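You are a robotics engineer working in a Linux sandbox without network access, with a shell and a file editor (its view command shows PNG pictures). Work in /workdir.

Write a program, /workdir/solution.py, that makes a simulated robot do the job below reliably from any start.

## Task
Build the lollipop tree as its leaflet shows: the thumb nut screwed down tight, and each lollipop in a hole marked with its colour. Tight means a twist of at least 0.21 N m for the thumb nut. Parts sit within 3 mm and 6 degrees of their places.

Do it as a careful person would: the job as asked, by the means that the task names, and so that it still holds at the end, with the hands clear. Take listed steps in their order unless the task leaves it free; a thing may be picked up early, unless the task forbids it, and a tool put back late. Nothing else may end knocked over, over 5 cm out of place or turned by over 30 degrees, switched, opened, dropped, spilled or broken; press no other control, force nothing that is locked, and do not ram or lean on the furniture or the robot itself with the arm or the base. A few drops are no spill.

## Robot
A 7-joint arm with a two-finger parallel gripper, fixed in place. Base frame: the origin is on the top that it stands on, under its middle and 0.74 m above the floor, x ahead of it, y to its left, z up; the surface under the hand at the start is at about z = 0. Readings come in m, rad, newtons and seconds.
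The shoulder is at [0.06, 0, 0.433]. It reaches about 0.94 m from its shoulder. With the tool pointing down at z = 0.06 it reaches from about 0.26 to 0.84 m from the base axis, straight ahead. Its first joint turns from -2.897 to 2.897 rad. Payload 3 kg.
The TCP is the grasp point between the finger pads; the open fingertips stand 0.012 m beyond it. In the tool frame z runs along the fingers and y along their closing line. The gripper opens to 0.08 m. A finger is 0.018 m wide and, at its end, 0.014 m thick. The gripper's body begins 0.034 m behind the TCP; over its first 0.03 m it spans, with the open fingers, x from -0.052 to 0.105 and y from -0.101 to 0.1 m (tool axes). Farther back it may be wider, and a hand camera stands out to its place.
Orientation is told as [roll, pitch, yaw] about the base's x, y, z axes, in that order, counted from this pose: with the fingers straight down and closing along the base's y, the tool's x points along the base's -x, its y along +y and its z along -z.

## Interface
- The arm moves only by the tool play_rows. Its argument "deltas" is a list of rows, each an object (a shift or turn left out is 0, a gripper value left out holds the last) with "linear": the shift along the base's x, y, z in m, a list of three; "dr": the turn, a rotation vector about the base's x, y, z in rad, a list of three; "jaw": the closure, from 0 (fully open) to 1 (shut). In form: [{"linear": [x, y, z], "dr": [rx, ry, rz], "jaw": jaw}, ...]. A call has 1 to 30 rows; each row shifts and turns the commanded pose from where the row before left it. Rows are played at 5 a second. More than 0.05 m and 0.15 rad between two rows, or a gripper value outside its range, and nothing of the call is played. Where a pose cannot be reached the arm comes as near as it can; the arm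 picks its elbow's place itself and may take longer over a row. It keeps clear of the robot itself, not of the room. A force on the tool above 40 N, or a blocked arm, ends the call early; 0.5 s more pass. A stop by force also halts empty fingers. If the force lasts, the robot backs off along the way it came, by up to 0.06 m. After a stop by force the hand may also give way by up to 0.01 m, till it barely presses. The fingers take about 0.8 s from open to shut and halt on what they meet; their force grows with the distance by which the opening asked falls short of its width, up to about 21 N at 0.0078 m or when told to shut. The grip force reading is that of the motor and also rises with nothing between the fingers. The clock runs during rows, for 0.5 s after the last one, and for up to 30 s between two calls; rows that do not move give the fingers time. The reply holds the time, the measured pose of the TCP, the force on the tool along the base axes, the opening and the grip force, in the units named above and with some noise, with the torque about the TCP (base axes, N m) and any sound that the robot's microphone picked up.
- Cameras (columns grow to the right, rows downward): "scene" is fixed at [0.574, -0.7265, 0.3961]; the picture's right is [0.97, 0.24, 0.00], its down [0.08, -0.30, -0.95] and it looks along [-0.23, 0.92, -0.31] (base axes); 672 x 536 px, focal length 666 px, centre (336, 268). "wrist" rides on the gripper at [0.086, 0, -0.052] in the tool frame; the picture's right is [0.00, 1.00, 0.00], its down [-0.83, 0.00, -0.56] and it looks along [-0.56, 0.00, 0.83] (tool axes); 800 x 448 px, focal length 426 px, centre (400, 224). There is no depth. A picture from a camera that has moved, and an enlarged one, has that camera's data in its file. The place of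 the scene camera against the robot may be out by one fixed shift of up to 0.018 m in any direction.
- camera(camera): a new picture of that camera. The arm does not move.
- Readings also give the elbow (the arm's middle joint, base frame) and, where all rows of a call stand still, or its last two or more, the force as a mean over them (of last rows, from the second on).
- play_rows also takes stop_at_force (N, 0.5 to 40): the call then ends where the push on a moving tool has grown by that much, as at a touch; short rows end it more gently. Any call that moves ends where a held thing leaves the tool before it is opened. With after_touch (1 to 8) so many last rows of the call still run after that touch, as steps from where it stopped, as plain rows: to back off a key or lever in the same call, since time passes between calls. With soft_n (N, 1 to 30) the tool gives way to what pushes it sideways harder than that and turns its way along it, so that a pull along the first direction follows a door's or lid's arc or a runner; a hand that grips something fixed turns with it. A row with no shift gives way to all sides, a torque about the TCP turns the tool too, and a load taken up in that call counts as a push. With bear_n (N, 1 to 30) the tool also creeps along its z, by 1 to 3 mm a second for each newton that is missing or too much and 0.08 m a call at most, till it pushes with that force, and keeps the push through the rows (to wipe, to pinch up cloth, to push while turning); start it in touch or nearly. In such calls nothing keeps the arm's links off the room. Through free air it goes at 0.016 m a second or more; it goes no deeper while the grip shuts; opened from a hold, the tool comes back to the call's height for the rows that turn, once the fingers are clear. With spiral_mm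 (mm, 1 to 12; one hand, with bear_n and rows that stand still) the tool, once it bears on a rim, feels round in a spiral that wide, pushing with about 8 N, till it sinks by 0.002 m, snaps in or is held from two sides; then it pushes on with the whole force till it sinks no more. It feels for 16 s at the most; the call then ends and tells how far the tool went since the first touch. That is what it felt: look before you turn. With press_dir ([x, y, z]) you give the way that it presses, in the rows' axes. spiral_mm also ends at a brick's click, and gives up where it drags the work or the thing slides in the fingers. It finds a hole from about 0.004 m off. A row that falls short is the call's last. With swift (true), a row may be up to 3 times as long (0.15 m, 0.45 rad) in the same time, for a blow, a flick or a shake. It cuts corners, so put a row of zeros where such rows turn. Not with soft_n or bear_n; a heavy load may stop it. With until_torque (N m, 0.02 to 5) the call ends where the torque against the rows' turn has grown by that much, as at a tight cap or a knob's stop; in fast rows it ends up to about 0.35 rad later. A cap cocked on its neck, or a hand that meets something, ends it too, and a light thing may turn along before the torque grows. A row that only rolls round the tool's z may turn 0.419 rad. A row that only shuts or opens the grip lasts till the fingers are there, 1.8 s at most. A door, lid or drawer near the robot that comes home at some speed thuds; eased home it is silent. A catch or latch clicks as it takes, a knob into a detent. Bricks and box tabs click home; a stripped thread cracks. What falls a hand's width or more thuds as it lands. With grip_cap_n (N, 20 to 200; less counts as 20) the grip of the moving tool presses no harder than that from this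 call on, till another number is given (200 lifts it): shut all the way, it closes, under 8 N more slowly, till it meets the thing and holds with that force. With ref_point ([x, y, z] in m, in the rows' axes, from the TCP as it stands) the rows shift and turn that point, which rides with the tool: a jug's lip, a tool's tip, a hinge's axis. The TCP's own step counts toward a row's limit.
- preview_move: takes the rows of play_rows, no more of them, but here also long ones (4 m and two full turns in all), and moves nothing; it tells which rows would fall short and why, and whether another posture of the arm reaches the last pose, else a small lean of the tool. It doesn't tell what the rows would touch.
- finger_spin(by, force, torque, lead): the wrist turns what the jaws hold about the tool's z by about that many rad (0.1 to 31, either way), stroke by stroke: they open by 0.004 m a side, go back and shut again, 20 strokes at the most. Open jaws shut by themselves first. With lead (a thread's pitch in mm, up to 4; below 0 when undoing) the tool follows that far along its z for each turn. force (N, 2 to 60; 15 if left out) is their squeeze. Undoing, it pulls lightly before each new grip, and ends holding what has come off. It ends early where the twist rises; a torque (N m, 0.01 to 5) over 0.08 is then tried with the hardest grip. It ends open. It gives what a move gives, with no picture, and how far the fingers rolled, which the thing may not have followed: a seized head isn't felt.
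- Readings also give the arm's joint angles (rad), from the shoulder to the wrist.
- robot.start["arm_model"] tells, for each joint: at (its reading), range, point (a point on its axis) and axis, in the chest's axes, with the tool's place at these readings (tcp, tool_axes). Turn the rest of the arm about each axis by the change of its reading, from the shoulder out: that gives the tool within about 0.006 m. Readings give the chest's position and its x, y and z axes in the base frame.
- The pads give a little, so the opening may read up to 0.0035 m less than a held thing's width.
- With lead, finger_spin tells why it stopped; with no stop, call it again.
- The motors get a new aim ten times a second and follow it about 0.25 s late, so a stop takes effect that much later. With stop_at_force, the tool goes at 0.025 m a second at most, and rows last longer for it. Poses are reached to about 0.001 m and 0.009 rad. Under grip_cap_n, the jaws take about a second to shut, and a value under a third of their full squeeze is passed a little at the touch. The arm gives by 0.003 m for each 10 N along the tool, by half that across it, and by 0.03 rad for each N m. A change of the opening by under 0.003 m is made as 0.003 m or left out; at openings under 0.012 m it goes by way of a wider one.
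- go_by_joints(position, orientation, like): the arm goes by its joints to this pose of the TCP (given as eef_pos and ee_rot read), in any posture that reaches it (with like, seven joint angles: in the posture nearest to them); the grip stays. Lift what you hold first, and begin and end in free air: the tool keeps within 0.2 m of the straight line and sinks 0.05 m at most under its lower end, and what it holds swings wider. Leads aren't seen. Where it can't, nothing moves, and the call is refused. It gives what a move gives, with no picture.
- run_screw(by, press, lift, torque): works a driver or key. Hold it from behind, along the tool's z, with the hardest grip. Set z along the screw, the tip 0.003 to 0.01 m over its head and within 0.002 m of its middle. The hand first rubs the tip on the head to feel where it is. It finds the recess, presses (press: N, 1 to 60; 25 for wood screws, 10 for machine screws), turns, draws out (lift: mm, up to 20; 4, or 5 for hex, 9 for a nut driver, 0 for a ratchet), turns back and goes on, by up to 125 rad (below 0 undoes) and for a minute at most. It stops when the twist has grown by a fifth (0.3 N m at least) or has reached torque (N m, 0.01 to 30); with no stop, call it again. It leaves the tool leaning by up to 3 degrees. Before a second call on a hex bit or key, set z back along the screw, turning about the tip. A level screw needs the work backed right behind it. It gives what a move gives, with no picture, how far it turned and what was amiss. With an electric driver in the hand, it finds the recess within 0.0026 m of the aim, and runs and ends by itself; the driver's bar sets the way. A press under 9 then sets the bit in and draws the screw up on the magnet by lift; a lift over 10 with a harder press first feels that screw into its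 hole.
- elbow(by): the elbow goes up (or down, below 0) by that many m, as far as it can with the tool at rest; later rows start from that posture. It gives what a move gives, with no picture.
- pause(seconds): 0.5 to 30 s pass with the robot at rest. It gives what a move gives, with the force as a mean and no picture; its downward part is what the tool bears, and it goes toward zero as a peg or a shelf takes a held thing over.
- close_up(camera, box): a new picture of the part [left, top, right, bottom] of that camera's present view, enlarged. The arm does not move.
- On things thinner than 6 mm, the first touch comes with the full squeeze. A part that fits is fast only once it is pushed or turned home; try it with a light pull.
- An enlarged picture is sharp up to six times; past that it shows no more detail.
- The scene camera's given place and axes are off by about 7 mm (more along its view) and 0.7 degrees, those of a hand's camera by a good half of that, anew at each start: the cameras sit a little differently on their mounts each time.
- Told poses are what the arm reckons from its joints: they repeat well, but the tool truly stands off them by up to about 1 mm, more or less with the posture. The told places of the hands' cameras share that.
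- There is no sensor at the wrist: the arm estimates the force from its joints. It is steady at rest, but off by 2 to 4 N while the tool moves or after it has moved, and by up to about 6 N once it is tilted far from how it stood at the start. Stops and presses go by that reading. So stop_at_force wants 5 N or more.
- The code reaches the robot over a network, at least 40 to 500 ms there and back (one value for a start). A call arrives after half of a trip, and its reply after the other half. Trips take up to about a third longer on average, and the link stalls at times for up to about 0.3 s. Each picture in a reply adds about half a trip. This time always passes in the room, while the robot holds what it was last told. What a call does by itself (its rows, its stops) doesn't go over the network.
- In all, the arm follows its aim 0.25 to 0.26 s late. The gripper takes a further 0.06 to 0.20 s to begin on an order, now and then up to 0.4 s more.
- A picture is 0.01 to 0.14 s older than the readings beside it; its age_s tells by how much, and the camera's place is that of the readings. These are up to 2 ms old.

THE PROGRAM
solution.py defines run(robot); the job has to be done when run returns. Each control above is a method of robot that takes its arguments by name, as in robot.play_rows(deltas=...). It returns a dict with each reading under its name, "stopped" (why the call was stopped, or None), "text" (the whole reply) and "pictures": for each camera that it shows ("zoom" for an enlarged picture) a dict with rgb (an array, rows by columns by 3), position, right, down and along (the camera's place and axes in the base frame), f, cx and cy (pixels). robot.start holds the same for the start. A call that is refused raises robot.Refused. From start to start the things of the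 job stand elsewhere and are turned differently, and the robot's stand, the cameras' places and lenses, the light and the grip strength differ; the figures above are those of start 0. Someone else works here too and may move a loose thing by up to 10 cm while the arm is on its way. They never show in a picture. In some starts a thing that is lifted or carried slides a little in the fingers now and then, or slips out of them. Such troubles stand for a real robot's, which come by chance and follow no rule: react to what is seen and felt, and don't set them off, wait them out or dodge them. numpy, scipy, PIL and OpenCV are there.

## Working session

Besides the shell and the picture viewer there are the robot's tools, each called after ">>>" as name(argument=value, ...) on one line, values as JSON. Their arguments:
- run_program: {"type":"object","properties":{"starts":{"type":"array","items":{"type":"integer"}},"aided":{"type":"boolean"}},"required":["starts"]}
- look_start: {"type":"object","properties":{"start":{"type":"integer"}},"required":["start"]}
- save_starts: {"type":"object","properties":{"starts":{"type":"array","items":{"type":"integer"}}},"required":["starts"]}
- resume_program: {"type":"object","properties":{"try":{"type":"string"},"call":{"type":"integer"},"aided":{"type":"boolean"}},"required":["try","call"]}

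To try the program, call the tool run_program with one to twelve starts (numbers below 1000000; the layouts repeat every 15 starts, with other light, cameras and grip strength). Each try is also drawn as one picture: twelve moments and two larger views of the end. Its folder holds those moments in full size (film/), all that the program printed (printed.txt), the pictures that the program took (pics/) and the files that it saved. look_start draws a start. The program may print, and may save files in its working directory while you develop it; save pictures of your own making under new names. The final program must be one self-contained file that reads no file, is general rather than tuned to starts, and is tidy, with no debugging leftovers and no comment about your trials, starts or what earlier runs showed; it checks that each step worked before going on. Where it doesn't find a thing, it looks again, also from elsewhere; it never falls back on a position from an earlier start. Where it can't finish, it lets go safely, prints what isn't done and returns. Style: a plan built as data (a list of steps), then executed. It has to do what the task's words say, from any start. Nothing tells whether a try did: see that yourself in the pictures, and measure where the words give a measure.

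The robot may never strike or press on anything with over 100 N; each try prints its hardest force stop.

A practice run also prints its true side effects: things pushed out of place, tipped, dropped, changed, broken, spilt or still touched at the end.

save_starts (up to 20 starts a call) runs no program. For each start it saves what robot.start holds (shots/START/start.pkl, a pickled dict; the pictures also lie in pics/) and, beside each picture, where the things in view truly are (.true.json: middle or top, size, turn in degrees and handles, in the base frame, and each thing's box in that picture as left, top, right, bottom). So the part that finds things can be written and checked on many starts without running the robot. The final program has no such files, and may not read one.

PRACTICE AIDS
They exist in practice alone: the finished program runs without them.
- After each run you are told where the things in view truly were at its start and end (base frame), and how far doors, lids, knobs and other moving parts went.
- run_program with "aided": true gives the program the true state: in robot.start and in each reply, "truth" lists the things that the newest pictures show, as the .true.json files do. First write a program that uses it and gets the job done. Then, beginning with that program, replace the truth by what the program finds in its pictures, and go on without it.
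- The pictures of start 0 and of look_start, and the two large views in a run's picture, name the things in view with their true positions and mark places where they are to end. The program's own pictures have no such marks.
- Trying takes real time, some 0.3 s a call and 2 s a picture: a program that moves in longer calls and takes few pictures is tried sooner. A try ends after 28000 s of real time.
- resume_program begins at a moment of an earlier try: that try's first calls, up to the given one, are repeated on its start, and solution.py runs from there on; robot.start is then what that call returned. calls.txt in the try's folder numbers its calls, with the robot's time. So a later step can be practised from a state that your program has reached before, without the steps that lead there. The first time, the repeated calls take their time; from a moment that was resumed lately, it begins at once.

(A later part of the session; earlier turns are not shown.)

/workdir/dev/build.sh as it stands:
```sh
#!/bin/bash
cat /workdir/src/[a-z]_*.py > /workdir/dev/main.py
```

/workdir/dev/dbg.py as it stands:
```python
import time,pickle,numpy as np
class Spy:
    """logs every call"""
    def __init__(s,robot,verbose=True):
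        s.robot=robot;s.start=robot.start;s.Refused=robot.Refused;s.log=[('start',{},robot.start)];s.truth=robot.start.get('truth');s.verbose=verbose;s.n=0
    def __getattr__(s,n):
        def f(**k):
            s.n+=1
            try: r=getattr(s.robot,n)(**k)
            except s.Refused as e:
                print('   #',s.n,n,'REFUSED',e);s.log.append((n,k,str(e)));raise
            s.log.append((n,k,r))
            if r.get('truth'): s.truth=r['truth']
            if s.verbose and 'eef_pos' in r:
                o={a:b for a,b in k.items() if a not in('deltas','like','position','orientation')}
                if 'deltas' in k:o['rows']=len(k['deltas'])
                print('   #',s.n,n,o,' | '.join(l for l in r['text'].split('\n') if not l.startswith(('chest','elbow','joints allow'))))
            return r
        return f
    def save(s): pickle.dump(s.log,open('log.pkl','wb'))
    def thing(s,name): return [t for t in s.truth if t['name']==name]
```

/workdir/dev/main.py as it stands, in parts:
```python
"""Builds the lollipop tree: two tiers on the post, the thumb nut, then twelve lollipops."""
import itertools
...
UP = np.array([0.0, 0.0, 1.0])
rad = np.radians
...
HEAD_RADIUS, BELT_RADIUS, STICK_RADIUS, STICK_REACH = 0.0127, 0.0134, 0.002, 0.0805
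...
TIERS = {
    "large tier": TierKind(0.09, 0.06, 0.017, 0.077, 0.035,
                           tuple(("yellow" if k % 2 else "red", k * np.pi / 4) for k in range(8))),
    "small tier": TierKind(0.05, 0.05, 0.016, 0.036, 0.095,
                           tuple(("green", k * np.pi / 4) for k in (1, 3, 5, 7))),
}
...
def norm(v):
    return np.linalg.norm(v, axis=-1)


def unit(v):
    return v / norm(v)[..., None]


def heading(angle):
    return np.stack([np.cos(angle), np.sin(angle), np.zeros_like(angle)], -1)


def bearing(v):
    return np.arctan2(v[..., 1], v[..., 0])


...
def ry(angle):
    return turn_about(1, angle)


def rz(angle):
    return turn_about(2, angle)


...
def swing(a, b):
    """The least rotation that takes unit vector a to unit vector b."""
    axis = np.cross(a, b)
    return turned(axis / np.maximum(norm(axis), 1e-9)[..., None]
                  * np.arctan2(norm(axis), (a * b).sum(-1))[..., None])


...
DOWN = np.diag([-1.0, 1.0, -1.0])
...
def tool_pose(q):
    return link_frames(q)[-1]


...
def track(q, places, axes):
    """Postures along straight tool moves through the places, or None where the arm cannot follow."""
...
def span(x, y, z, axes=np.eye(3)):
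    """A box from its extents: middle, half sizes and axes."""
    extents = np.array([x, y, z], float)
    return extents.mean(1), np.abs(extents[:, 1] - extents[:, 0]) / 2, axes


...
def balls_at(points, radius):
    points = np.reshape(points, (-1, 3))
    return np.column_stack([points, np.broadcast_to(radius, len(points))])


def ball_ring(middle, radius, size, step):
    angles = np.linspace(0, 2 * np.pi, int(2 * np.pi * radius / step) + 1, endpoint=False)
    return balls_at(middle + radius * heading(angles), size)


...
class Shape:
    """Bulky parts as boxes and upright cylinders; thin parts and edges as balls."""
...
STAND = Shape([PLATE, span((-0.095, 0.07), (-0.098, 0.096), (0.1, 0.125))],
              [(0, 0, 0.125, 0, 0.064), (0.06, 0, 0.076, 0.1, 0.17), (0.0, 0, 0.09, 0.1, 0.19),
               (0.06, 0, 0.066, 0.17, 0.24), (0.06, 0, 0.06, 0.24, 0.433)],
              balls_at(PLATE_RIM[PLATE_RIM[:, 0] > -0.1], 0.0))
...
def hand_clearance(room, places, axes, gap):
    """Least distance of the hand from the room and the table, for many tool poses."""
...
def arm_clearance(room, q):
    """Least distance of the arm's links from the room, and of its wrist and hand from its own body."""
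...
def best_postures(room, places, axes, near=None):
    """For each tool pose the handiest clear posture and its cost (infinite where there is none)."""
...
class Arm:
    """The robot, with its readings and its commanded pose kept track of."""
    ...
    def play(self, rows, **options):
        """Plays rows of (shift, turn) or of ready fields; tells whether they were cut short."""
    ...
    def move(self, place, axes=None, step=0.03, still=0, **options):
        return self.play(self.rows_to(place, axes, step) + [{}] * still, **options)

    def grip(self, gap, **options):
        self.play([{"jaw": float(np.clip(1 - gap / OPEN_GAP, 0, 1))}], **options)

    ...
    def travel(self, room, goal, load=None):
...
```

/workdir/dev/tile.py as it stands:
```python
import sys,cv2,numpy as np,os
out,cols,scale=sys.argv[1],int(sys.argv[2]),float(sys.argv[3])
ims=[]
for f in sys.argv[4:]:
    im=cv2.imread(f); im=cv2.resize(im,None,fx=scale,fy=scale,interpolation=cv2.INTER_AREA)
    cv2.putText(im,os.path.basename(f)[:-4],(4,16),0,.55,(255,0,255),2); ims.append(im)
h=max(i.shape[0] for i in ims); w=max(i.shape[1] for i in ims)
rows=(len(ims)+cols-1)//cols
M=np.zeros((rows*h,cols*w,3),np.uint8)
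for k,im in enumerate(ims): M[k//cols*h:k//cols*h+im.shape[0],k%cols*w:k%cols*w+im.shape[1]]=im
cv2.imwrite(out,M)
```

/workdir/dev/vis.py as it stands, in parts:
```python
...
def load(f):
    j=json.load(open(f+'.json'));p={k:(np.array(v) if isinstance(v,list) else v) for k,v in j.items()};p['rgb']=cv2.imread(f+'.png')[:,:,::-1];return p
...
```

```bash
cd /workdir; sed -e 's/| joint angles: [^|]*//' -e 's/| grip_force/|gf/' -e 's/| moment: [^|]*//' runs/006_start8/printed.txt | cut -c1-330 | head -64; ls runs/006_start8/pics | grep png | tr '\n' ' '
```

```text
large tier 6.2 0.15707963267948966 0.007424544221835432 0.0007615291291757817 0.0037238136011702866
   # 1 play_rows {'rows': 1} clock: 1.3 | eef_pos: [0.5066, 0.2382, 0.3013] | ee_rot: [0.0, 0.0, 0.0] | ft_force: [0.0, -0.2, 0.0] | mean force: [0.06, -0.11, -0.07] | finger_gap: 0.06 |gf: 0.1 
   # 2 go_by_joints {} clock: 3.0 | eef_pos: [0.2845, 0.3223, 0.3201] | ee_rot: [-0.185, 0.049, 0.934] | ft_force: [-1.6, 0.7, -0.4] | finger_gap: 0.06 |gf: 0.0 
   # 3 go_by_joints {} clock: 4.8 | eef_pos: [0.2571, 0.1306, 0.1175] | ee_rot: [-0.005, 0.876, -0.087] | ft_force: [-1.0, 1.5, -1.3] | finger_gap: 0.06 |gf: 0.0 
   # 5 play_rows {'rows': 4} clock: 6.3 | eef_pos: [0.2572, 0.131, 0.0481] | ee_rot: [0.002, 0.871, -0.084] | ft_force: [-2.0, -0.7, -0.3] | finger_gap: 0.06 |gf: 0.0 
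   # 7 play_rows {'rows': 1} clock: 8.1 | eef_pos: [0.2573, 0.131, 0.0482] | ee_rot: [0.002, 0.871, -0.084] | ft_force: [-1.8, -0.7, 0.0] | mean force: [-1.85, -0.74, 0.16] | finger_gap: 0.0357 |gf: 23.8 
   # 9 play_rows {'rows': 7} clock: 10.2 | eef_pos: [0.2562, 0.1312, 0.2282] | ee_rot: [0.002, 0.871, -0.084] | ft_force: [-1.3, 1.2, -2.8] | finger_gap: 0.0357 |gf: 23.5 
[{'name': 'large tier', 'centre': [0.256, 0.131, 0.21], 'size': [0.18, 0.18, 0.06], 'yaw': -58.0, 'tilt': 0, 'foot_top_z': [0.18, 0.24]}]
   # 11 go_by_joints {} clock: 12.6 | eef_pos: [0.4079, -0.0291, 0.2166] | ee_rot: [0.003, 0.867, 0.077] | ft_force: [-1.7, 0.0, -3.4] | finger_gap: 0.0357 |gf: 23.9 
   # 12 play_rows {'rows': 3} clock: 14.6 | eef_pos: [0.4081, -0.0302, 0.2161] | ee_rot: [0.003, 0.869, 0.077] | ft_force: [-1.6, 0.8, -3.4] | mean force: [-1.67, 0.52, -3.19] | finger_gap: 0.0357 |gf: 24.0 
[{'name': 'large tier', 'centre': [0.408, -0.03, 0.198], 'size': [0.18, 0.18, 0.06], 'yaw': -49.0, 'tilt': 0, 'foot_top_z': [0.168, 0.229]}]
   # 15 play_rows {'stop_at_force': 8, 'rows': 11} clock: 17.6 | eef_pos: [0.4077, -0.03, 0.1725] | ee_rot: [0.002, 0.871, 0.074] | ft_force: [-0.5, 1.5, -3.5] | finger_gap: 0.0357 |gf: 24.1 
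cut False [-0.0003  0.      0.1245]
   # 17 play_rows {'stop_at_force': 10, 'rows': 10} clock: 22.2 | eef_pos: [0.4077, -0.0302, 0.0829] | ee_rot: [0.002, 0.871, 0.075] | ft_force: [0.3, 1.5, -2.6] | finger_gap: 0.0357 |gf: 23.5 | stopped in row 10: the force on the tool changed by as much as was asked; the commanded pose now lies on the row's line, as far along a
cut True [-0.0003 -0.0002  0.0349]
   # 20 play_rows {'rows': 1} clock: 23.7 | eef_pos: [0.4076, -0.0303, 0.0831] | ee_rot: [0.002, 0.871, 0.074] | ft_force: [0.4, 1.6, 0.1] | mean force: [0.36, 1.58, -0.63] | finger_gap: 0.0598 |gf: 0.1 
   # 21 play_rows {'rows': 3} clock: 24.8 | eef_pos: [0.4537, -0.0269, 0.142] | ee_rot: [0.002, 0.871, 0.075] | ft_force: [-1.4, 2.0, -1.1] | finger_gap: 0.0598 |gf: 0.1 
[{'name': 'large tier', 'centre': [0.408, -0.03, 0.065], 'size': [0.18, 0.18, 0.06], 'yaw': -49.0, 'tilt': 0, 'foot_top_z': [0.035, 0.095]}]
   # 23 play_rows {'rows': 4} clock: 26.3 | eef_pos: [0.4542, -0.0265, 0.2424] | ee_rot: [0.002, 0.869, 0.075] | ft_force: [-2.1, 1.4, -1.5] | finger_gap: 0.0598 |gf: 0.0 
small tier 6.0 6.213372137099813 0.0016250073717289889 0.0011544074059495568 0.001185570355768632
   # 24 play_rows {'rows': 1} clock: 27.2 | eef_pos: [0.4543, -0.0266, 0.242] | ee_rot: [0.002, 0.871, 0.075] | ft_force: [-2.0, 1.3, -1.4] | mean force: [-2.03, 1.3, -1.45] | finger_gap: 0.0598 |gf: 0.1 
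   # 25 go_by_joints {} clock: 28.7 | eef_pos: [0.4823, -0.1979, 0.1081] | ee_rot: [-0.003, 0.873, -0.283] | ft_force: [-2.7, 1.2, -1.5] | finger_gap: 0.0598 |gf: 0.1 
   # 27 play_rows {'rows': 4} clock: 30.2 | eef_pos: [0.4828, -0.198, 0.0385] | ee_rot: [-0.001, 0.874, -0.283] | ft_force: [-1.1, 1.3, -0.5] | finger_gap: 0.0598 |gf: 0.1 
   # 29 play_rows {'rows': 1} clock: 31.5 | eef_pos: [0.483, -0.1982, 0.0384] | ee_rot: [0.0, 0.874, -0.281] | ft_force: [-1.4, 1.3, -0.4] | mean force: [-1.23, 1.24, -0.37] | finger_gap: 0.0315 |gf: 24.3 
   # 31 play_rows {'rows': 7} clock: 33.6 | eef_pos: [0.4829, -0.1982, 0.2178] | ee_rot: [-0.001, 0.874, -0.283] | ft_force: [-1.5, -0.3, -1.1] | finger_gap: 0.0315 |gf: 24.1 
[{'name': 'small tier', 'centre': [0.483, -0.198, 0.205], 'size': [0.1, 0.1, 0.05], 'yaw': 136.0, 'tilt': 0, 'foot_top_z': [0.18, 0.23]}]
   # 33 go_by_joints {} clock: 35.4 | eef_pos: [0.4078, -0.0298, 0.2063] | ee_rot: [0.005, 0.873, -0.349] | ft_force: [-1.4, -1.0, -0.6] | finger_gap: 0.0315 |gf: 24.4 
   # 34 play_rows {'rows': 3} clock: 36.6 | eef_pos: [0.4077, -0.0298, 0.2061] | ee_rot: [0.005, 0.873, -0.349] | ft_force: [-1.3, -1.1, -0.4] | mean force: [-1.37, -1.05, -0.58] | finger_gap: 0.0315 |gf: 24.0 
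[{'name': 'small tier', 'centre': [0.408, -0.03, 0.193], 'size': [0.1, 0.1, 0.05], 'yaw': 132.0, 'tilt': 0, 'foot_top_z': [0.168, 0.218]}]
   # 37 play_rows {'stop_at_force': 8, 'rows': 11} clock: 39.6 | eef_pos: [0.4077, -0.0303, 0.163] | ee_rot: [0.005, 0.873, -0.349] | ft_force: [-1.2, -0.3, -1.3] | finger_gap: 0.0315 |gf: 24.1 
cut False [-0.0003 -0.0003  0.125 ]
   # 39 play_rows {'stop_at_force': 10, 'rows': 4} clock: 41.9 | eef_pos: [0.4086, -0.0307, 0.1331] | ee_rot: [0.004, 0.878, -0.353] | ft_force: [-1.5, 0.5, -0.3] | finger_gap: 0.0313 |gf: 23.8 | stopped in row 4: the force on the tool changed by as much as was asked; the commanded pose now lies on the row's line, as far along a
cut True [ 0.0006 -0.0007  0.0951]
   # 42 play_rows {'rows': 1} clock: 43.3 | eef_pos: [0.408, -0.0298, 0.1332] | ee_rot: [-0.005, 0.873, -0.36] | ft_force: [-1.6, 0.5, -1.5] | mean force: [-1.42, 0.31, -1.15] | finger_gap: 0.0603 |gf: 0.1 
   # 43 play_rows {'rows': 3} clock: 44.5 | eef_pos: [0.4503, -0.0448, 0.1928] | ee_rot: [-0.005, 0.871, -0.359] | ft_force: [-0.4, 1.6, -1.7] | finger_gap: 0.0603 |gf: 0.0 
[{'name': 'small tier', 'centre': [0.408, -0.031, 0.12], 'size': [0.1, 0.1, 0.05], 'yaw': 133.0, 'tilt': 0, 'foot_top_z': [0.095, 0.145]}]
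   # 45 play_rows {'rows': 4} clock: 46.0 | eef_pos: [0.4495, -0.0439, 0.2934] | ee_rot: [-0.005, 0.869, -0.36] | ft_force: [-1.2, 0.5, -0.3] | finger_gap: 0.0603 |gf: 0.1 
cost [0.14101953]
   # 46 go_by_joints {} clock: 48.3 | eef_pos: [0.5475, -0.3673, 0.0795] | ee_rot: [0.003, 0.002, -0.004] | ft_force: [-0.7, 0.8, -1.2] | finger_gap: 0.0603 |gf: 0.2 
   # 48 play_rows {'rows': 4} clock: 49.8 | eef_pos: [0.548, -0.3669, 0.0159] | ee_rot: [0.002, 0.002, -0.004] | ft_force: [-1.1, -0.9, 0.0] | finger_gap: 0.0603 |gf: 0.1 
   # 49 play_rows {'rows': 1} clock: 51.0 | eef_pos: [0.548, -0.3669, 0.016] | ee_rot: [0.002, 0.0, -0.004] | ft_force: [-1.0, -1.1, -0.1] | mean force: [-1.0, -1.06, -0.04] | finger_gap: 0.0304 |gf: 24.0 
   # 51 play_rows {'rows': 7} clock: 53.1 | eef_pos: [0.5473, -0.3667, 0.2002] | ee_rot: [0.002, 0.002, -0.004] | ft_force: [0.3, 0.4, -0.4] | finger_gap: 0.0304 |gf: 24.4 
cost [0.34581136]
   # 52 go_by_joints {} clock: 55.4 | eef_pos: [0.4073, -0.0299, 0.182] | ee_rot: [-0.002, 0.002, 0.0] | ft_force: [-0.9, 0.3, -1.0] | finger_gap: 0.0301 |gf: 23.7 
   # 53 play_rows {'rows': 3} clock: 56.6 | eef_pos: [0.4077, -0.0301, 0.182] | ee_rot: [-0.003, 0.002, 0.0] | ft_force: [-0.7, 0.1, -1.2] | mean force: [-0.84, 0.18, -1.15] | finger_gap: 0.0301 |gf: 23.8 
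[{'name': 'thumb nut', 'centre': [0.407, -0.03, 0.178], 'size': [0.032, 0.032, 0.026], 'yaw': 78.0, 'tilt': 0, 'foot_top_z': [0.166, 0.191]}]
   # 56 play_rows {'stop_at_force': 6, 'rows': 13} clock: 59.1 | eef_pos: [0.4086, -0.0305, 0.1689] | ee_rot: [-0.002, 0.002, 0.0] | ft_force: [0.5, -0.7, -0.4] | finger_gap: 0.0301 |gf: 24.5 | stopped in row 8: the force on the tool changed by as much as was asked; the commanded pose now lies on the row's line, as far along as 
cut True [ 0.0006 -0.0005  0.1529]
[{'name': 'thumb nut', 'centre': [0.408, -0.03, 0.165], 'size': [0.032, 0.032, 0.026], 'yaw': 77.0, 'tilt': 0, 'foot_top_z': [0.152, 0.178]}]
   # 58 finger_spin {'by': 31, 'lead': 1.25, 'torque': 0.3, 'force': 15} clock: 124.3 | eef_pos: [0.4079, -0.0306, 0.1657] | ee_rot: [-0.002, -0.005, -2.626] | ft_force: [0.8, -0.6, -0.9] | mean force: [0.9, -0.53, -0.79] | finger_gap: 0.0474 |gf: 0.0 | fingers rolled: 18.326 | strokes: 7
[{'name': 'thumb nut', 'centre': [0.408, -0.03, 0.162], 'size': [0.032, 0.032, 0.026], 'yaw': 105.0, 'tilt': 0, 'foot_top_z': [0.149, 0.174]}]
   # 60 finger_spin {'by': 31, 'lead': 1.25, 'torque': 0.3, 'force': 15} clock: 187.8 | eef_pos: [0.408, -0.0305, 0.1633] | ee_rot: [-0.01, -0.012, -2.632] | ft_force: [-1.1, 0.6, -0.6] | mean force: [-0.37, 0.71, -1.14] | finger_gap: 0.0474 |gf: 0.0 | fingers rolled: 15.708 | strokes: 6
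[{'name': 'thumb nut', 'centre': [0.408, -0.03, 0.158], 'size': [0.032, 0.032, 0.026], 'yaw': -76.0, 'tilt': 0, 'foot_top_z': [0.146, 0.171]}]
   # 62 finger_spin {'by': 31, 'lead': 1.25, 'torque': 0.3, 'force': 15} clock: 223.8 | eef_pos: [0.4081, -0.0305, 0.1627] | ee_rot: [0.005, 0.014, 0.68] | ft_force: [1.0, -0.4, -1.3] | mean force: [1.14, -0.18, -1.01] | finger_gap: 0.0474 |gf: 0.0 | fingers rolled: 3.648 | strokes: 4 | stopped: the twist at the wrist rose to th
[{'name': 'thumb nut', 'centre': [0.408, -0.031, 0.158], 'size': [0.032, 0.032, 0.026], 'yaw': 53.0, 'tilt': 0, 'foot_top_z': [0.145, 0.17]}]
   # 64 play_rows {'rows': 1} clock: 224.9 | eef_pos: [0.408, -0.0305, 0.1626] | ee_rot: [0.005, 0.014, 0.68] | ft_force: [1.0, -0.4, -1.1] | mean force: [1.06, -0.39, -1.1] | finger_gap: 0.0603 |gf: 0.1 
   # 65 play_rows {'rows': 3} clock: 226.1 | eef_pos: [0.4071, -0.0303, 0.2428] | ee_rot: [0.005, 0.014, 0.68] | ft_force: [-0.7, 0.3, -0.7] | finger_gap: 0.0603 |gf: 0.1 
000_scene.png 000_wrist.png 004_wrist.png 007_wrist.png 009_wrist.png 011_wrist.png 015_wrist.png 016_scene.png 018_wrist.png 021_wrist.png 022_scene.png 025_wrist.png 030_wrist.png 032_wrist.png 034_wrist.png 036_wrist.png 040_wrist.png 041_scene.png 043_wrist.png 046_wrist.png 047_scene.png 050_wrist.png 054_wrist.png 057_wrist.png 062_wrist.png 063_scene.png 065_wrist.png 068_wrist.png 071_wrist.png 074_wrist.png 077_wrist.png 078_scene.png 
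```

View /workdir/runs/006_start8/film.png

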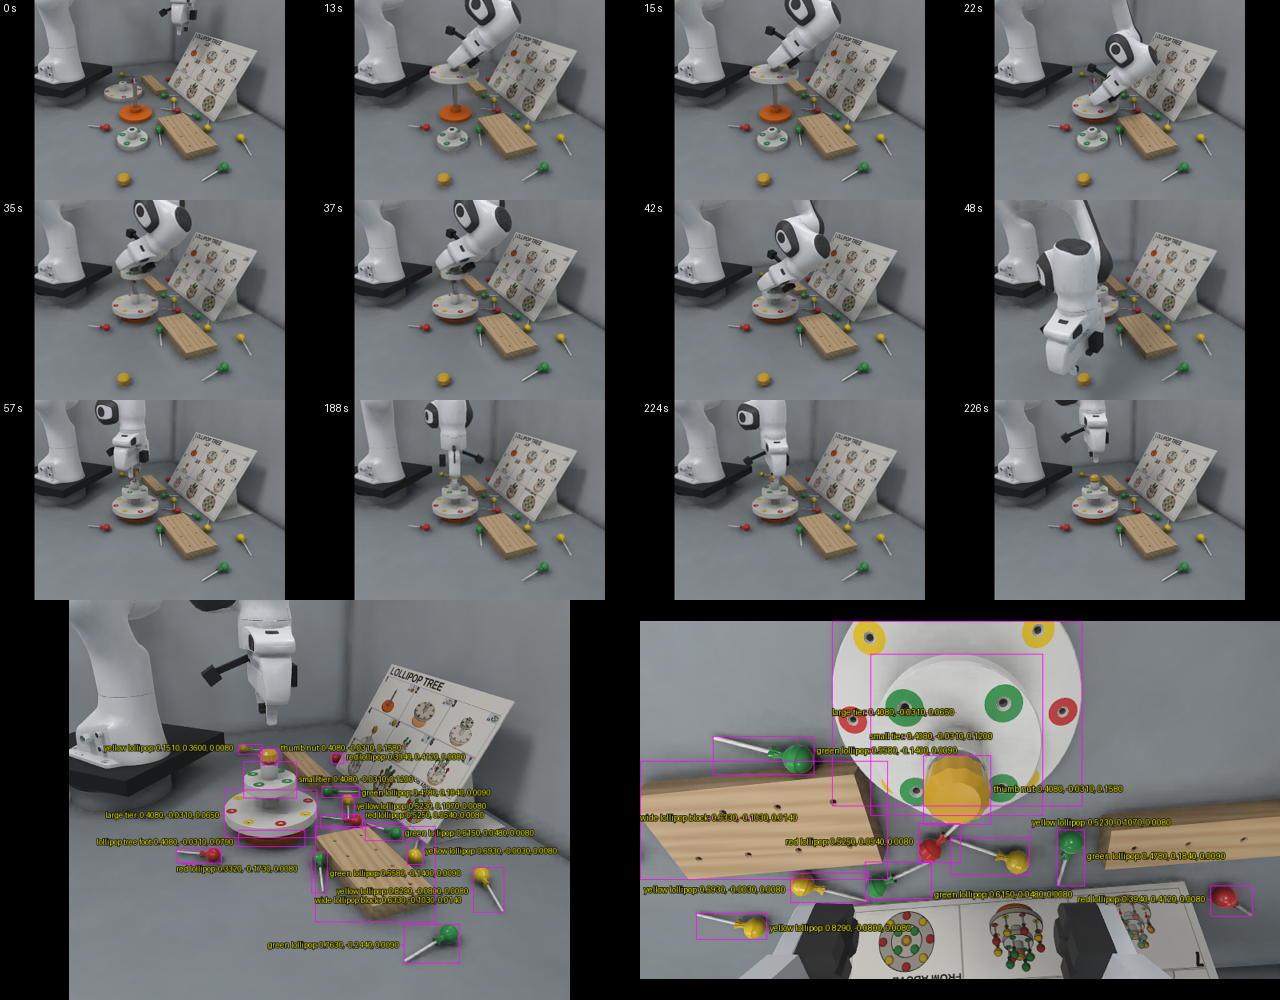

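```bash
cd /workdir; cat > solution.py <<'E'
import sys; sys.path.insert(0,'/workdir/dev')
from main import *
from dbg import Spy
import traceback
def tilted(az,pitch): return rz(az)@ry(pitch)@DOWN
def posture(arm,room,p,R):
    q,c=best_postures(room,np.array([p]),np.array([R]),arm.q); print('cost',c); return q[0]
def run(robot):
    spy=Spy(robot)
    try: test(spy)
    except Exception: traceback.print_exc(file=sys.stdout)
    spy.save()
def near(spy,name,p):
    ts=spy.thing(name)
    return min(ts,key=lambda t:norm(np.array(t['centre'])-p)) if ts else None
def test(spy):
    arm=Arm(spy)
    foot=np.array([.408,-.0305,0]);fy=rad(-49)
    room=Shape([span((-.21,.21),(0,.2),(0,.27))[:2]+(rz(rad(-45)),),(np.array([.633,-.103,.014]),np.array([.11,.055,.014]),rz(rad(-45))),(np.array([.354,.269,.014]),np.array([.11,.0275,.014]),rz(rad(-45)))],
      [(foot[0],foot[1],.017,0,.172),(foot[0],foot[1],.09,0,.053),(foot[0],foot[1],.05,.095,.113)])
    room.boxes[0]=(np.array([.559,.18,0])+rz(rad(-45))@room.boxes[0][0],)+room.boxes[0][1:]
    room.balls=np.vstack([ball_ring(foot+z*UP,r,0,.01) for r,z in ((.09,.053),(.05,.113),(.016,.171))])
    # torque test
    arm.move(foot+.162*UP,arm.axes,still=2);arm.grip(0);spy.pause(seconds=1)
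    for i in range(10):
        arm.play([{'dr':[0,0,-.006]},{},{}]);
        if i%3==0: spy.camera(camera='wrist');print(spy.thing('thumb nut'))
        if abs(spy.log[-1][2].get('moment',[0,0,0])[2])>.42:break
    spy.camera(camera='wrist');print(spy.thing('thumb nut'))
    arm.grip(.06);spy.pause(seconds=1);arm.move(arm.place+.08*UP)
    jobs=[('green',(.763,-.244),-127,45,0,0,0),('green',(.615,.048),92,135,.005,0,0),('red',(.332,-.173),-117,0,0,25,0),('yellow',(.829,-.08),1,45,0,0,0),('red',(.208,.307),75,90,0,0,.038)]
    for col,c,yaw,hole,deep,off,along in jobs:
        d=-heading(rad(yaw-90));H=np.array([*c,.013])-.0335*d;s=unit(d-np.tan(rad(8))*UP)
        tau=rad(45)
        R=tilted(bearing(-d)+rad(off),tau)
        G=H+along*s
        if along: G[2]=.0165;
        P=G-deep*R[:,2]
        if P[2]<.016 and not deep:P[2]=.016
        print('JOB',col,'clear',hand_clearance(room+STAND,P[None],R[None],.04))
        q,cst=best_postures(room,P[None],R[None],arm.q);print(cst)
        if np.isinf(cst[0]): continue
        pre=track(q[0],[P+.06*UP],R)[-1]
        arm.grip(.04 if not along else .025);arm.travel(room,pre);spy.camera(camera='wrist')
        arm.move(P,R,still=1);spy.camera(camera='wrist');Pm,Rm=arm.place,arm.axes;arm.grip(0);spy.camera(camera='wrist');print(near(spy,col+' lollipop',H))
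        arm.move(P+.1*UP,R);spy.camera(camera='wrist');spy.close_up(camera='wrist',box=[200,0,600,448]);print(near(spy,col+' lollipop',arm.place))
        sl=Rm.T@s;hl=Rm.T@(H-Pm);hl[1]=0 if not along else hl[1];tl=hl+STICK_REACH*sl
        K=TIERS['small tier' if col=='green' else 'large tier']
        hp=foot+K.ring*heading(fy+rad(hole))+(K.seat+.018)*UP
        base=swing(sl,-UP);az=np.arange(0,6.28,.1);Rs=rz(az)@base
        Ps=hp-.015*UP-Rs@tl
        cl=hand_clearance(room+STAND,Ps,Rs,.04);q,cst=best_postures(room,Ps,Rs,arm.q)
        i=np.argmin(cst-30*np.minimum(cl,.02));print('insert',az[i],cl[i],cst[i]);R2=Rs[i];P2=Ps[i]
        over=track(q[i],[P2+.021*UP],R2)[-1];high=track(q[i],[P2+.07*UP],R2)[-1]
        arm.travel(room,high,balls_at([hl,tl],.01));arm.move(P2+.021*UP,R2,still=2)
        spy.camera(camera='wrist');spy.close_up(camera='wrist',box=[300,20,500,220]);print(near(spy,col+' lollipop',arm.place));print('tip-hole',arm.place+arm.axes@tl-hp)
        cut=arm.move(P2-.006*UP,R2,step=.002,stop_at_force=6);print('cut',cut,'tip-hole',arm.place+arm.axes@tl-hp);spy.camera(camera='wrist');print(near(spy,col+' lollipop',arm.place))
        arm.grip(.04);arm.move(arm.place-.05*R2[:,2]+.01*UP);spy.camera(camera='wrist');print(near(spy,col+' lollipop',hp+.03*UP),hp)
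        room.balls=np.vstack([room.balls,balls_at(hp+.066*UP,.0134),balls_at([hp+z*UP for z in(.01,.02,.03,.04)],.004)])
        arm.move(arm.place+.06*UP)
    spy.camera(camera='scene')
E
```

```text
(no output)
```

>>> resume_program(try="runs/006_start8", call=67, aided=true)

```text
start 8: the program ran to its end; ended at 278 s after 52 calls; force stops 1, the hardest at 40 N; side effects: lol red is still touched; picture: runs/007_start8/film.png
truly, at the start (base frame, m): lollipop tree foot middle [0.408, -0.03, 0.079], turned -49.0 degrees; large tier middle [0.257, 0.131, 0.03], turned -58.0 degrees; small tier middle [0.483, -0.198, 0.025], turned 135.0 degrees; red lollipop middle [0.525, 0.054, 0.008], turned 112.0 degrees; yellow lollipop middle [0.151, 0.36, 0.008], turned 96.0 degrees; red lollipop middle [0.332, -0.173, 0.008], turned -117.0 degrees; yellow lollipop middle [0.523, 0.107, 0.008], turned -7.0 degrees; red lollipop middle [0.394, 0.412, 0.008], turned 154.0 degrees; yellow lollipop middle [0.829, -0.08, 0.008], turned 1.0 degrees; red lollipop middle [0.208, 0.307, 0.008], turned 75.0 degrees; yellow lollipop middle [0.693, -0.003, 0.008], turned 35.0 degrees; green lollipop middle [0.615, 0.048, 0.008], turned 92.0 degrees; green lollipop middle [0.763, -0.244, 0.009], turned -127.0 degrees; green lollipop middle [0.557, -0.141, 0.009], turned -62.0 degrees; green lollipop middle [0.478, 0.184, 0.009], turned 40.0 degrees; thumb nut middle [0.548, -0.367, 0.013], turned 77.0 degrees
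truly, at the end (base frame, m): lollipop tree foot middle [0.408, -0.031, 0.079], turned -49.0 degrees; large tier middle [0.408, -0.031, 0.065], turned -49.0 degrees; small tier middle [0.408, -0.031, 0.12], turned 131.0 degrees; red lollipop middle [0.525, 0.054, 0.008], turned 112.0 degrees; yellow lollipop middle [0.151, 0.36, 0.008], turned 96.0 degrees; red lollipop middle [0.334, -0.159, 0.109], turned -128.0 degrees; yellow lollipop middle [0.523, 0.107, 0.008], turned -7.0 degrees; red lollipop middle [0.394, 0.412, 0.008], turned 154.0 degrees; yellow lollipop middle [0.829, -0.08, 0.008], turned 1.0 degrees; yellow lollipop middle [0.693, -0.003, 0.008], turned 35.0 degrees; green lollipop middle [0.615, 0.048, 0.008], turned 92.0 degrees; green lollipop middle [0.763, -0.244, 0.009], turned -127.0 degrees; green lollipop middle [0.559, -0.14, 0.009], turned -4.0 degrees; green lollipop middle [0.478, 0.184, 0.009], turned 40.0 degrees; thumb nut middle [0.408, -0.031, 0.158], turned 52.0 degrees; wide lollipop block middle [0.633, -0.103, 0.014], turned -45.0 degrees
: 1, the hardest at 40 N
   # 43 go_by_joints {} clock: 273.8 | eef_pos: [0.3019, -0.1574, 0.076] | ee_rot: [-0.003, 0.784, 3.1] | ft_force: [0.1, 0.1, 1.6] | moment: [0.12, 0.19, -0.01] | finger_gap: 0.04 | grip_force: 0.1 | joint angles: [-1.48, 0.572, 0.48, 2.801, 2.463, 0.709, -0.442] | stops so far: 1, the hardest at 40 N
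   # 45 play_rows {'rows': 3} clock: 275.1 | eef_pos: [0.3016, -0.1575, 0.0155] | ee_rot: [0.0, 0.784, 3.105] | ft_force: [-1.2, -1.1, 1.1] | moment: [0.08, 0.0, 0.01] | finger_gap: 0.04 | grip_force: 0.1 | joint angles: [-1.401, 0.812, 0.34, 2.67, 2.456, 0.784, -0.56] | stops so far: 1, the hardest at 40 N
   # 47 play_rows {'rows': 1} clock: 276.4 | eef_pos: [0.3016, -0.1576, 0.0156] | ee_rot: [0.0, 0.784, 3.105] | ft_force: [-1.2, -1.2, 0.9] | mean force: [-1.33, -1.19, 0.94] | moment: [0.09, -0.02, 0.0] | finger_gap: 0.0028 | grip_force: 24.3 | joint angles: [-1.401, 0.812, 0.342, 2.67, 2.457, 0.782, -0.56] | stops so far: 1, the hardest at 40 N
{'name': 'red lollipop', 'centre': [0.333, -0.159, 0.009], 'size': [0.027, 0.027, 0.094], 'yaw': -128.0, 'tilt': 81, 'foot_top_z': [-0.014, 0.032]}
   # 49 play_rows {'rows': 4} clock: 277.9 | eef_pos: [0.3024, -0.1573, 0.1158] | ee_rot: [-0.002, 0.784, 3.105] | ft_force: [0.4, -1.1, -1.2] | moment: [0.07, 0.01, 0.01] | finger_gap: 0.0028 | grip_force: 23.6 | joint angles: [-1.504, 0.37, 0.588, 2.889, 2.44, 0.677, -0.272] | stops so far: 1, the hardest at 40 N
{'name': 'red lollipop', 'centre': [0.334, -0.158, 0.109], 'size': [0.027, 0.027, 0.094], 'yaw': -128.0, 'tilt': 81, 'foot_top_z': [0.086, 0.132]}
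insert 1.2000000000000002 0.018911469727754593 0.39272277539527833
   # 52 go_by_joints REFUSED it found no way there; nothing moved
Traceback (most recent call last):
  File "solution.py", line 10, in run
    try: test(spy)
         ~~~~^^^^^
  File "solution.py", line 55, in test
    arm.travel(room,high,balls_at([hl,tl],.01));arm.move(P2+.021*UP,R2,still=2)
    ~~~~~~~~~~^^^^^^^^^^^^^^^^^^^^^^^^^^^^^^^^^
  File "/workdir/dev/main.py", line 543, in travel
    self.go(q)
    ~~~~~~~^^^
  File "/workdir/dev/main.py", line 531, in go
    reply = self.call("go_by_joints", position=floats(place), like=floats(q),
  File "/workdir/dev/main.py", line 502, in call
    raise Trouble(f"{control} was refused: {refusal}") from None
main.Trouble: go_by_joints was refused: it found no way there; nothing moved
```

```bash
cd /workdir; cat > dev/pr.sh <<'E'
#!/bin/bash
sed -e 's/| joint angles: [^|]*//' -e 's/| grip_force/|gf/' -e 's/| stops so far.*//' -e "s/'size': \[[^]]*\], //" -e 's/| ee_rot: [^|]*//' -e 's/; the commanded pose now.*//' -e 's/ft_force/F/' -e 's/mean force: [^|]*|//' /workdir/runs/$1*/printed.txt | cut -c1-${2:-260}
E
chmod +x dev/pr.sh; dev/pr.sh 007 | head -62;  ls runs/007_start8/pics | grep png | tr '\n' ' '
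```

```text
   # 1 play_rows {'rows': 5} clock: 227.9 | eef_pos: [0.4081, -0.0302, 0.1614] | F: [-0.5, 0.3, 0.7] |  moment: [-0.11, -0.1, -0.03] | finger_gap: 0.0603 |gf: 0.0 
   # 2 play_rows {'rows': 1} clock: 229.6 | eef_pos: [0.4083, -0.0304, 0.1614] | F: [0.3, 0.0, 2.0] |  moment: [0.07, 0.18, -0.12] | finger_gap: 0.0301 |gf: 23.6 
   # 3 pause {'seconds': 1} clock: 231.2 | eef_pos: [0.4083, -0.0304, 0.1614] | F: [1.4, -0.3, 0.6] |  moment: [-0.31, -0.37, -0.08] | finger_gap: 0.0301 |gf: 23.9 
   # 4 play_rows {'rows': 3} clock: 232.4 | eef_pos: [0.4083, -0.0304, 0.1614] | F: [1.8, -0.2, 0.8] |  moment: [-0.04, 0.05, -0.24] | finger_gap: 0.0301 |gf: 23.5 
[{'name': 'thumb nut', 'centre': [0.408, -0.031, 0.158], 'yaw': 53.0, 'tilt': 0, 'foot_top_z': [0.145, 0.17]}]
   # 6 play_rows {'rows': 3} clock: 233.6 | eef_pos: [0.4083, -0.0304, 0.1614] | F: [-1.3, 0.5, 2.1] |  moment: [0.1, 0.16, 0.13] | finger_gap: 0.0301 |gf: 24.2 
   # 7 play_rows {'rows': 3} clock: 234.8 | eef_pos: [0.4083, -0.0303, 0.1614] | F: [-1.0, 0.3, 0.7] |  moment: [-0.32, -0.21, 0.22] | finger_gap: 0.0301 |gf: 23.6 
   # 8 play_rows {'rows': 3} clock: 236.0 | eef_pos: [0.4083, -0.0303, 0.1614] | F: [0.7, 0.5, 1.6] |  moment: [0.02, 0.15, 0.02] | finger_gap: 0.0301 |gf: 23.9 
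[{'name': 'thumb nut', 'centre': [0.408, -0.031, 0.158], 'yaw': 53.0, 'tilt': 0, 'foot_top_z': [0.145, 0.17]}]
   # 10 play_rows {'rows': 3} clock: 237.3 | eef_pos: [0.4083, -0.0303, 0.1614] | F: [-0.2, 0.7, 0.7] |  moment: [-0.46, -0.26, 0.08] | finger_gap: 0.0301 |gf: 23.8 
   # 11 play_rows {'rows': 3} clock: 238.5 | eef_pos: [0.4084, -0.0303, 0.1614] | F: [0.7, 0.2, 0.9] |  moment: [-0.4, -0.19, 0.21] | finger_gap: 0.0301 |gf: 24.2 
   # 12 play_rows {'rows': 3} clock: 239.6 | eef_pos: [0.4084, -0.0303, 0.1614] | F: [-0.7, -0.2, 0.8] |  moment: [-0.36, -0.18, 0.3] | finger_gap: 0.0301 |gf: 24.0 
[{'name': 'thumb nut', 'centre': [0.408, -0.031, 0.158], 'yaw': 53.0, 'tilt': 0, 'foot_top_z': [0.145, 0.17]}]
   # 14 play_rows {'rows': 3} clock: 240.9 | eef_pos: [0.4084, -0.0303, 0.1614] | F: [0.1, 0.6, 1.8] |  moment: [0.01, 0.17, 0.06] | finger_gap: 0.0301 |gf: 24.4 
   # 15 play_rows {'rows': 3} clock: 242.1 | eef_pos: [0.4084, -0.0303, 0.1613] | F: [0.6, 1.0, 0.8] |  moment: [-0.13, 0.1, 0.15] | finger_gap: 0.0301 |gf: 24.0 
   # 16 play_rows {'rows': 3} clock: 243.3 | eef_pos: [0.4084, -0.0303, 0.1613] | F: [-1.3, 0.9, 1.4] |  moment: [-0.2, -0.19, 0.27] | finger_gap: 0.0301 |gf: 23.5 
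[{'name': 'thumb nut', 'centre': [0.408, -0.031, 0.158], 'yaw': 52.0, 'tilt': 0, 'foot_top_z': [0.145, 0.17]}]
[{'name': 'thumb nut', 'centre': [0.408, -0.031, 0.158], 'yaw': 52.0, 'tilt': 0, 'foot_top_z': [0.145, 0.17]}]
   # 19 play_rows {'rows': 1} clock: 244.7 | eef_pos: [0.4084, -0.0303, 0.1612] | F: [-0.3, 0.8, -0.4] |  moment: [-0.01, 0.0, -0.03] | finger_gap: 0.0603 |gf: 0.0 
   # 20 pause {'seconds': 1} clock: 246.3 | eef_pos: [0.4084, -0.0303, 0.1612] | F: [-0.3, 1.0, -0.4] |  moment: [-0.02, -0.01, -0.03] | finger_gap: 0.0603 |gf: 0.0 
   # 21 play_rows {'rows': 3} clock: 247.4 | eef_pos: [0.4085, -0.0303, 0.2411] | F: [-0.2, 0.8, -1.2] | moment: [0.03, -0.01, -0.08] | finger_gap: 0.0603 |gf: 0.0 
JOB green clear [-0.01234315]
[0.54574784]
   # 22 play_rows {'rows': 1} clock: 248.4 | eef_pos: [0.4087, -0.0302, 0.2409] | F: [-0.1, 0.9, -1.0] |  moment: [0.02, 0.02, -0.09] | finger_gap: 0.0403 |gf: 0.1 
   # 23 go_by_joints {} clock: 252.0 | eef_pos: [0.7361, -0.2237, 0.0756] | F: [0.1, 2.3, 0.6] | moment: [-0.23, 0.14, -0.24] | finger_gap: 0.0403 |gf: 0.1 
   # 25 play_rows {'rows': 4} clock: 253.4 | eef_pos: [0.7361, -0.2233, 0.0327] | F: [-0.1, -0.4, 2.2] | moment: [0.04, 0.06, -0.03] | finger_gap: 0.0403 |gf: 0.1 
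   # 27 play_rows {'rows': 1} clock: 254.7 | eef_pos: [0.736, -0.2233, 0.0326] | F: [0.0, -0.5, 0.1] |  moment: [-0.02, 0.03, -0.05] | finger_gap: 0.0 |gf: 18.3 
{'name': 'green lollipop', 'centre': [0.763, -0.244, 0.009], 'yaw': -127.0, 'tilt': 82, 'foot_top_z': [-0.011, 0.029]}
   # 29 play_rows {'rows': 3} clock: 256.0 | eef_pos: [0.7364, -0.2232, 0.1147] | F: [0.3, -1.0, -0.9] | moment: [-0.01, -0.04, -0.05] | finger_gap: 0.0 |gf: 17.7 
{'name': 'green lollipop', 'centre': [0.763, -0.244, 0.009], 'yaw': -127.0, 'tilt': 82, 'foot_top_z': [-0.011, 0.029]}
insert 2.7 0.02287520281970501 0.2744641589730415
   # 32 go_by_joints {} clock: 260.1 | eef_pos: [0.4609, -0.0407, 0.2522] | F: [-2.8, 0.2, 0.1] | moment: [-0.06, -0.32, -0.15] | finger_gap: 0.0 |gf: 17.7 
   # 33 play_rows {'rows': 4} clock: 261.5 | eef_pos: [0.4615, -0.041, 0.2032] | F: [-0.8, 0.4, -1.3] |  moment: [0.12, -0.03, 0.01] | finger_gap: 0.0 |gf: 17.7 
{'name': 'green lollipop', 'centre': [0.559, -0.14, 0.009], 'yaw': -4.0, 'tilt': 82, 'foot_top_z': [-0.014, 0.031]}
tip-hole [0.00024822 0.00040837 0.00647988]
   # 36 play_rows {'stop_at_force': 6, 'rows': 14} clock: 265.1 | eef_pos: [0.4619, -0.041, 0.1758] | F: [-1.0, 2.3, -0.1] | moment: [-0.13, -0.23, 0.03] | finger_gap: 0.0 |gf: 18.1 
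cut False tip-hole [ 0.00048856  0.00046272 -0.02088143]
{'name': 'green lollipop', 'centre': [0.559, -0.14, 0.009], 'yaw': -4.0, 'tilt': 82, 'foot_top_z': [-0.014, 0.031]}
   # 38 play_rows {'rows': 1} clock: 266.6 | eef_pos: [0.4619, -0.041, 0.1759] | F: [-0.8, 2.2, -0.1] |  moment: [-0.13, -0.21, 0.03] | finger_gap: 0.04 |gf: 0.2 
   # 39 play_rows {'rows': 2} clock: 267.6 | eef_pos: [0.4888, -0.0541, 0.2263] | F: [-1.7, 0.5, -1.3] | moment: [0.03, -0.16, -0.15] | finger_gap: 0.04 |gf: 0.0 
{'name': 'green lollipop', 'centre': [0.559, -0.14, 0.009], 'yaw': -4.0, 'tilt': 82, 'foot_top_z': [-0.014, 0.031]} [ 0.44391231 -0.03301123  0.113     ]
   # 41 play_rows {'rows': 3} clock: 268.9 | eef_pos: [0.4888, -0.0539, 0.2866] | F: [-0.3, 0.6, -0.8] | moment: [-0.06, -0.06, 0.05] | finger_gap: 0.04 |gf: 0.1 
JOB green clear [-0.08386052]
[inf]
JOB red clear [0.00115076]
[1.90419596]
   # 42 play_rows {'rows': 1} clock: 269.7 | eef_pos: [0.4889, -0.054, 0.2863] | F: [-0.4, 0.5, -0.8] |  moment: [-0.05, -0.07, 0.05] | finger_gap: 0.04 |gf: 0.2 
   # 43 go_by_joints {} clock: 273.8 | eef_pos: [0.3019, -0.1574, 0.076] | F: [0.1, 0.1, 1.6] | moment: [0.12, 0.19, -0.01] | finger_gap: 0.04 |gf: 0.1 
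   # 45 play_rows {'rows': 3} clock: 275.1 | eef_pos: [0.3016, -0.1575, 0.0155] | F: [-1.2, -1.1, 1.1] | moment: [0.08, 0.0, 0.01] | finger_gap: 0.04 |gf: 0.1 
   # 47 play_rows {'rows': 1} clock: 276.4 | eef_pos: [0.3016, -0.1576, 0.0156] | F: [-1.2, -1.2, 0.9] |  moment: [0.09, -0.02, 0.0] | finger_gap: 0.0028 |gf: 24.3 
{'name': 'red lollipop', 'centre': [0.333, -0.159, 0.009], 'yaw': -128.0, 'tilt': 81, 'foot_top_z': [-0.014, 0.032]}
   # 49 play_rows {'rows': 4} clock: 277.9 | eef_pos: [0.3024, -0.1573, 0.1158] | F: [0.4, -1.1, -1.2] | moment: [0.07, 0.01, 0.01] | finger_gap: 0.0028 |gf: 23.6 
{'name': 'red lollipop', 'centre': [0.334, -0.158, 0.109], 'yaw': -128.0, 'tilt': 81, 'foot_top_z': [0.086, 0.132]}
insert 1.2000000000000002 0.018911469727754593 0.39272277539527833
   # 52 go_by_joints REFUSED it found no way there; nothing moved
Traceback (most recent call last):
  File "solution.py", line 10, in run
    try: test(spy)
         ~~~~^^^^^
  File "solution.py", line 55, in test
    arm.travel(room,high,balls_at([hl,tl],.01));arm.move(P2+.021*UP,R2,still=2)
    ~~~~~~~~~~^^^^^^^^^^^^^^^^^^^^^^^^^^^^^^^^^
079_scene.png 084_wrist.png 088_wrist.png 093_wrist.png 097_wrist.png 098_wrist.png 105_wrist.png 107_wrist.png 109_wrist.png 111_wrist.png 112_zoom.png 115_wrist.png 116_zoom.png 118_wrist.png 122_wrist.png 126_wrist.png 128_wrist.png 130_wrist.png 132_wrist.png 133_zoom.png 
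```

```bash
cd /workdir; grep -n "stopped" runs/007_start8/printed.txt | cut -c1-600 | head; cat > /tmp/a.py <<'E'
import sys; sys.path.insert(0,'/workdir/dev')
from main import *
import pickle
np.set_printoptions(precision=3,suppress=True,linewidth=200)
L=pickle.load(open('/workdir/runs/007_start8/log.pkl','rb'))
n,k,r=L[-1];print(n,k,r)
q0=np.array([x for x in L if isinstance(x[2],dict) and 'joint angles' in x[2]][-1][2]['joint angles']);q1=np.array(k['like'])
print(q0,q1)
q=np.linspace(q0,q1,15);p,R=tool_pose(q);print(np.c_[p,arm_clearance(Shape(),q)[1],norm(p-np.linspace(p[0],p[-1],15)),R[:,2,2]])
print(L[25][2]['text'])
E
python3 /tmp/a.py; python3 dev/tile.py dev/t.png 2 1 runs/007_start8/pics/{105_wrist,107_wrist,126_wrist,128_wrist,130_wrist,132_wrist}.png
```

```text
26:   # 25 play_rows {'rows': 4} clock: 253.4 | eef_pos: [0.7361, -0.2233, 0.0327] | ee_rot: [0.0, 0.782, 2.496] | ft_force: [-0.1, -0.4, 2.2] | moment: [0.04, 0.06, -0.03] | finger_gap: 0.0403 | grip_force: 0.1 | joint angles: [-0.302, 1.114, -0.063, 1.424, -2.241, 0.229, -0.62] | stops so far: 1, the hardest at 40 N | stopped in row 4: the force on the tool passed its limit at 40 N (the readings are from after the stop); the commanded pose is now the measured one
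go_by_joints {'position': [0.49664398448859715, -0.27481913342659003, 0.22174005086010143], 'like': [-1.0721183665538272, 0.28443875766063137, 0.4054387922293951, 2.400952920475209, 1.5292028205581563, 0.570925455913287, -1.9222919909374363], 'orientation': [0.4804123643756544, -0.6738851986534591, -0.34074654624170564]} it found no way there; nothing moved
[-1.504  0.37   0.588  2.889  2.44   0.677 -0.272] [-1.072  0.284  0.405  2.401  1.529  0.571 -1.922]
[[ 0.302 -0.157  0.116  0.053  0.    -0.709]
 [ 0.315 -0.168  0.12   0.072  0.005 -0.695]
 [ 0.328 -0.178  0.124  0.07   0.009 -0.684]
 [ 0.341 -0.188  0.128  0.069  0.012 -0.674]
 [ 0.354 -0.198  0.134  0.079  0.015 -0.666]
 [ 0.368 -0.207  0.139  0.101  0.017 -0.66 ]
 [ 0.381 -0.216  0.146  0.108  0.018 -0.657]
 [ 0.395 -0.225  0.153  0.121  0.019 -0.655]
 [ 0.409 -0.233  0.161  0.126  0.018 -0.656]
 [ 0.423 -0.241  0.169  0.131  0.018 -0.658]
 [ 0.437 -0.249  0.178  0.135  0.016 -0.662]
 [ 0.452 -0.256  0.188  0.14   0.013 -0.668]
 [ 0.467 -0.263  0.198  0.144  0.01  -0.675]
 [ 0.482 -0.269  0.21   0.149  0.005 -0.684]
 [ 0.497 -0.275  0.222  0.153  0.    -0.693]]
clock: 253.4
eef_pos: [0.7361, -0.2233, 0.0327]
ee_rot: [0.0, 0.782, 2.496]
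ft_force: [-0.1, -0.4, 2.2]
moment: [0.04, 0.06, -0.03]
finger_gap: 0.0403
grip_force: 0.1
joint angles: [-0.302, 1.114, -0.063, 1.424, -2.241, 0.229, -0.62]
elbow: [0.3641, -0.1, 0.499]
joints allow a turn about the tool's z of: [3.665, -4.189]
chest position: [0.0, -0.0, 0.4328]
chest axes: [[1.0, 0.0, 0.0], [0.0, 1.0, 0.0], [0.0, 0.0, 1.0]]
stops so far: 1, the hardest at 40 N
stopped in row 4: the force on the tool passed its limit at 40 N (the readings are from after the stop); the commanded pose is now the measured one
```

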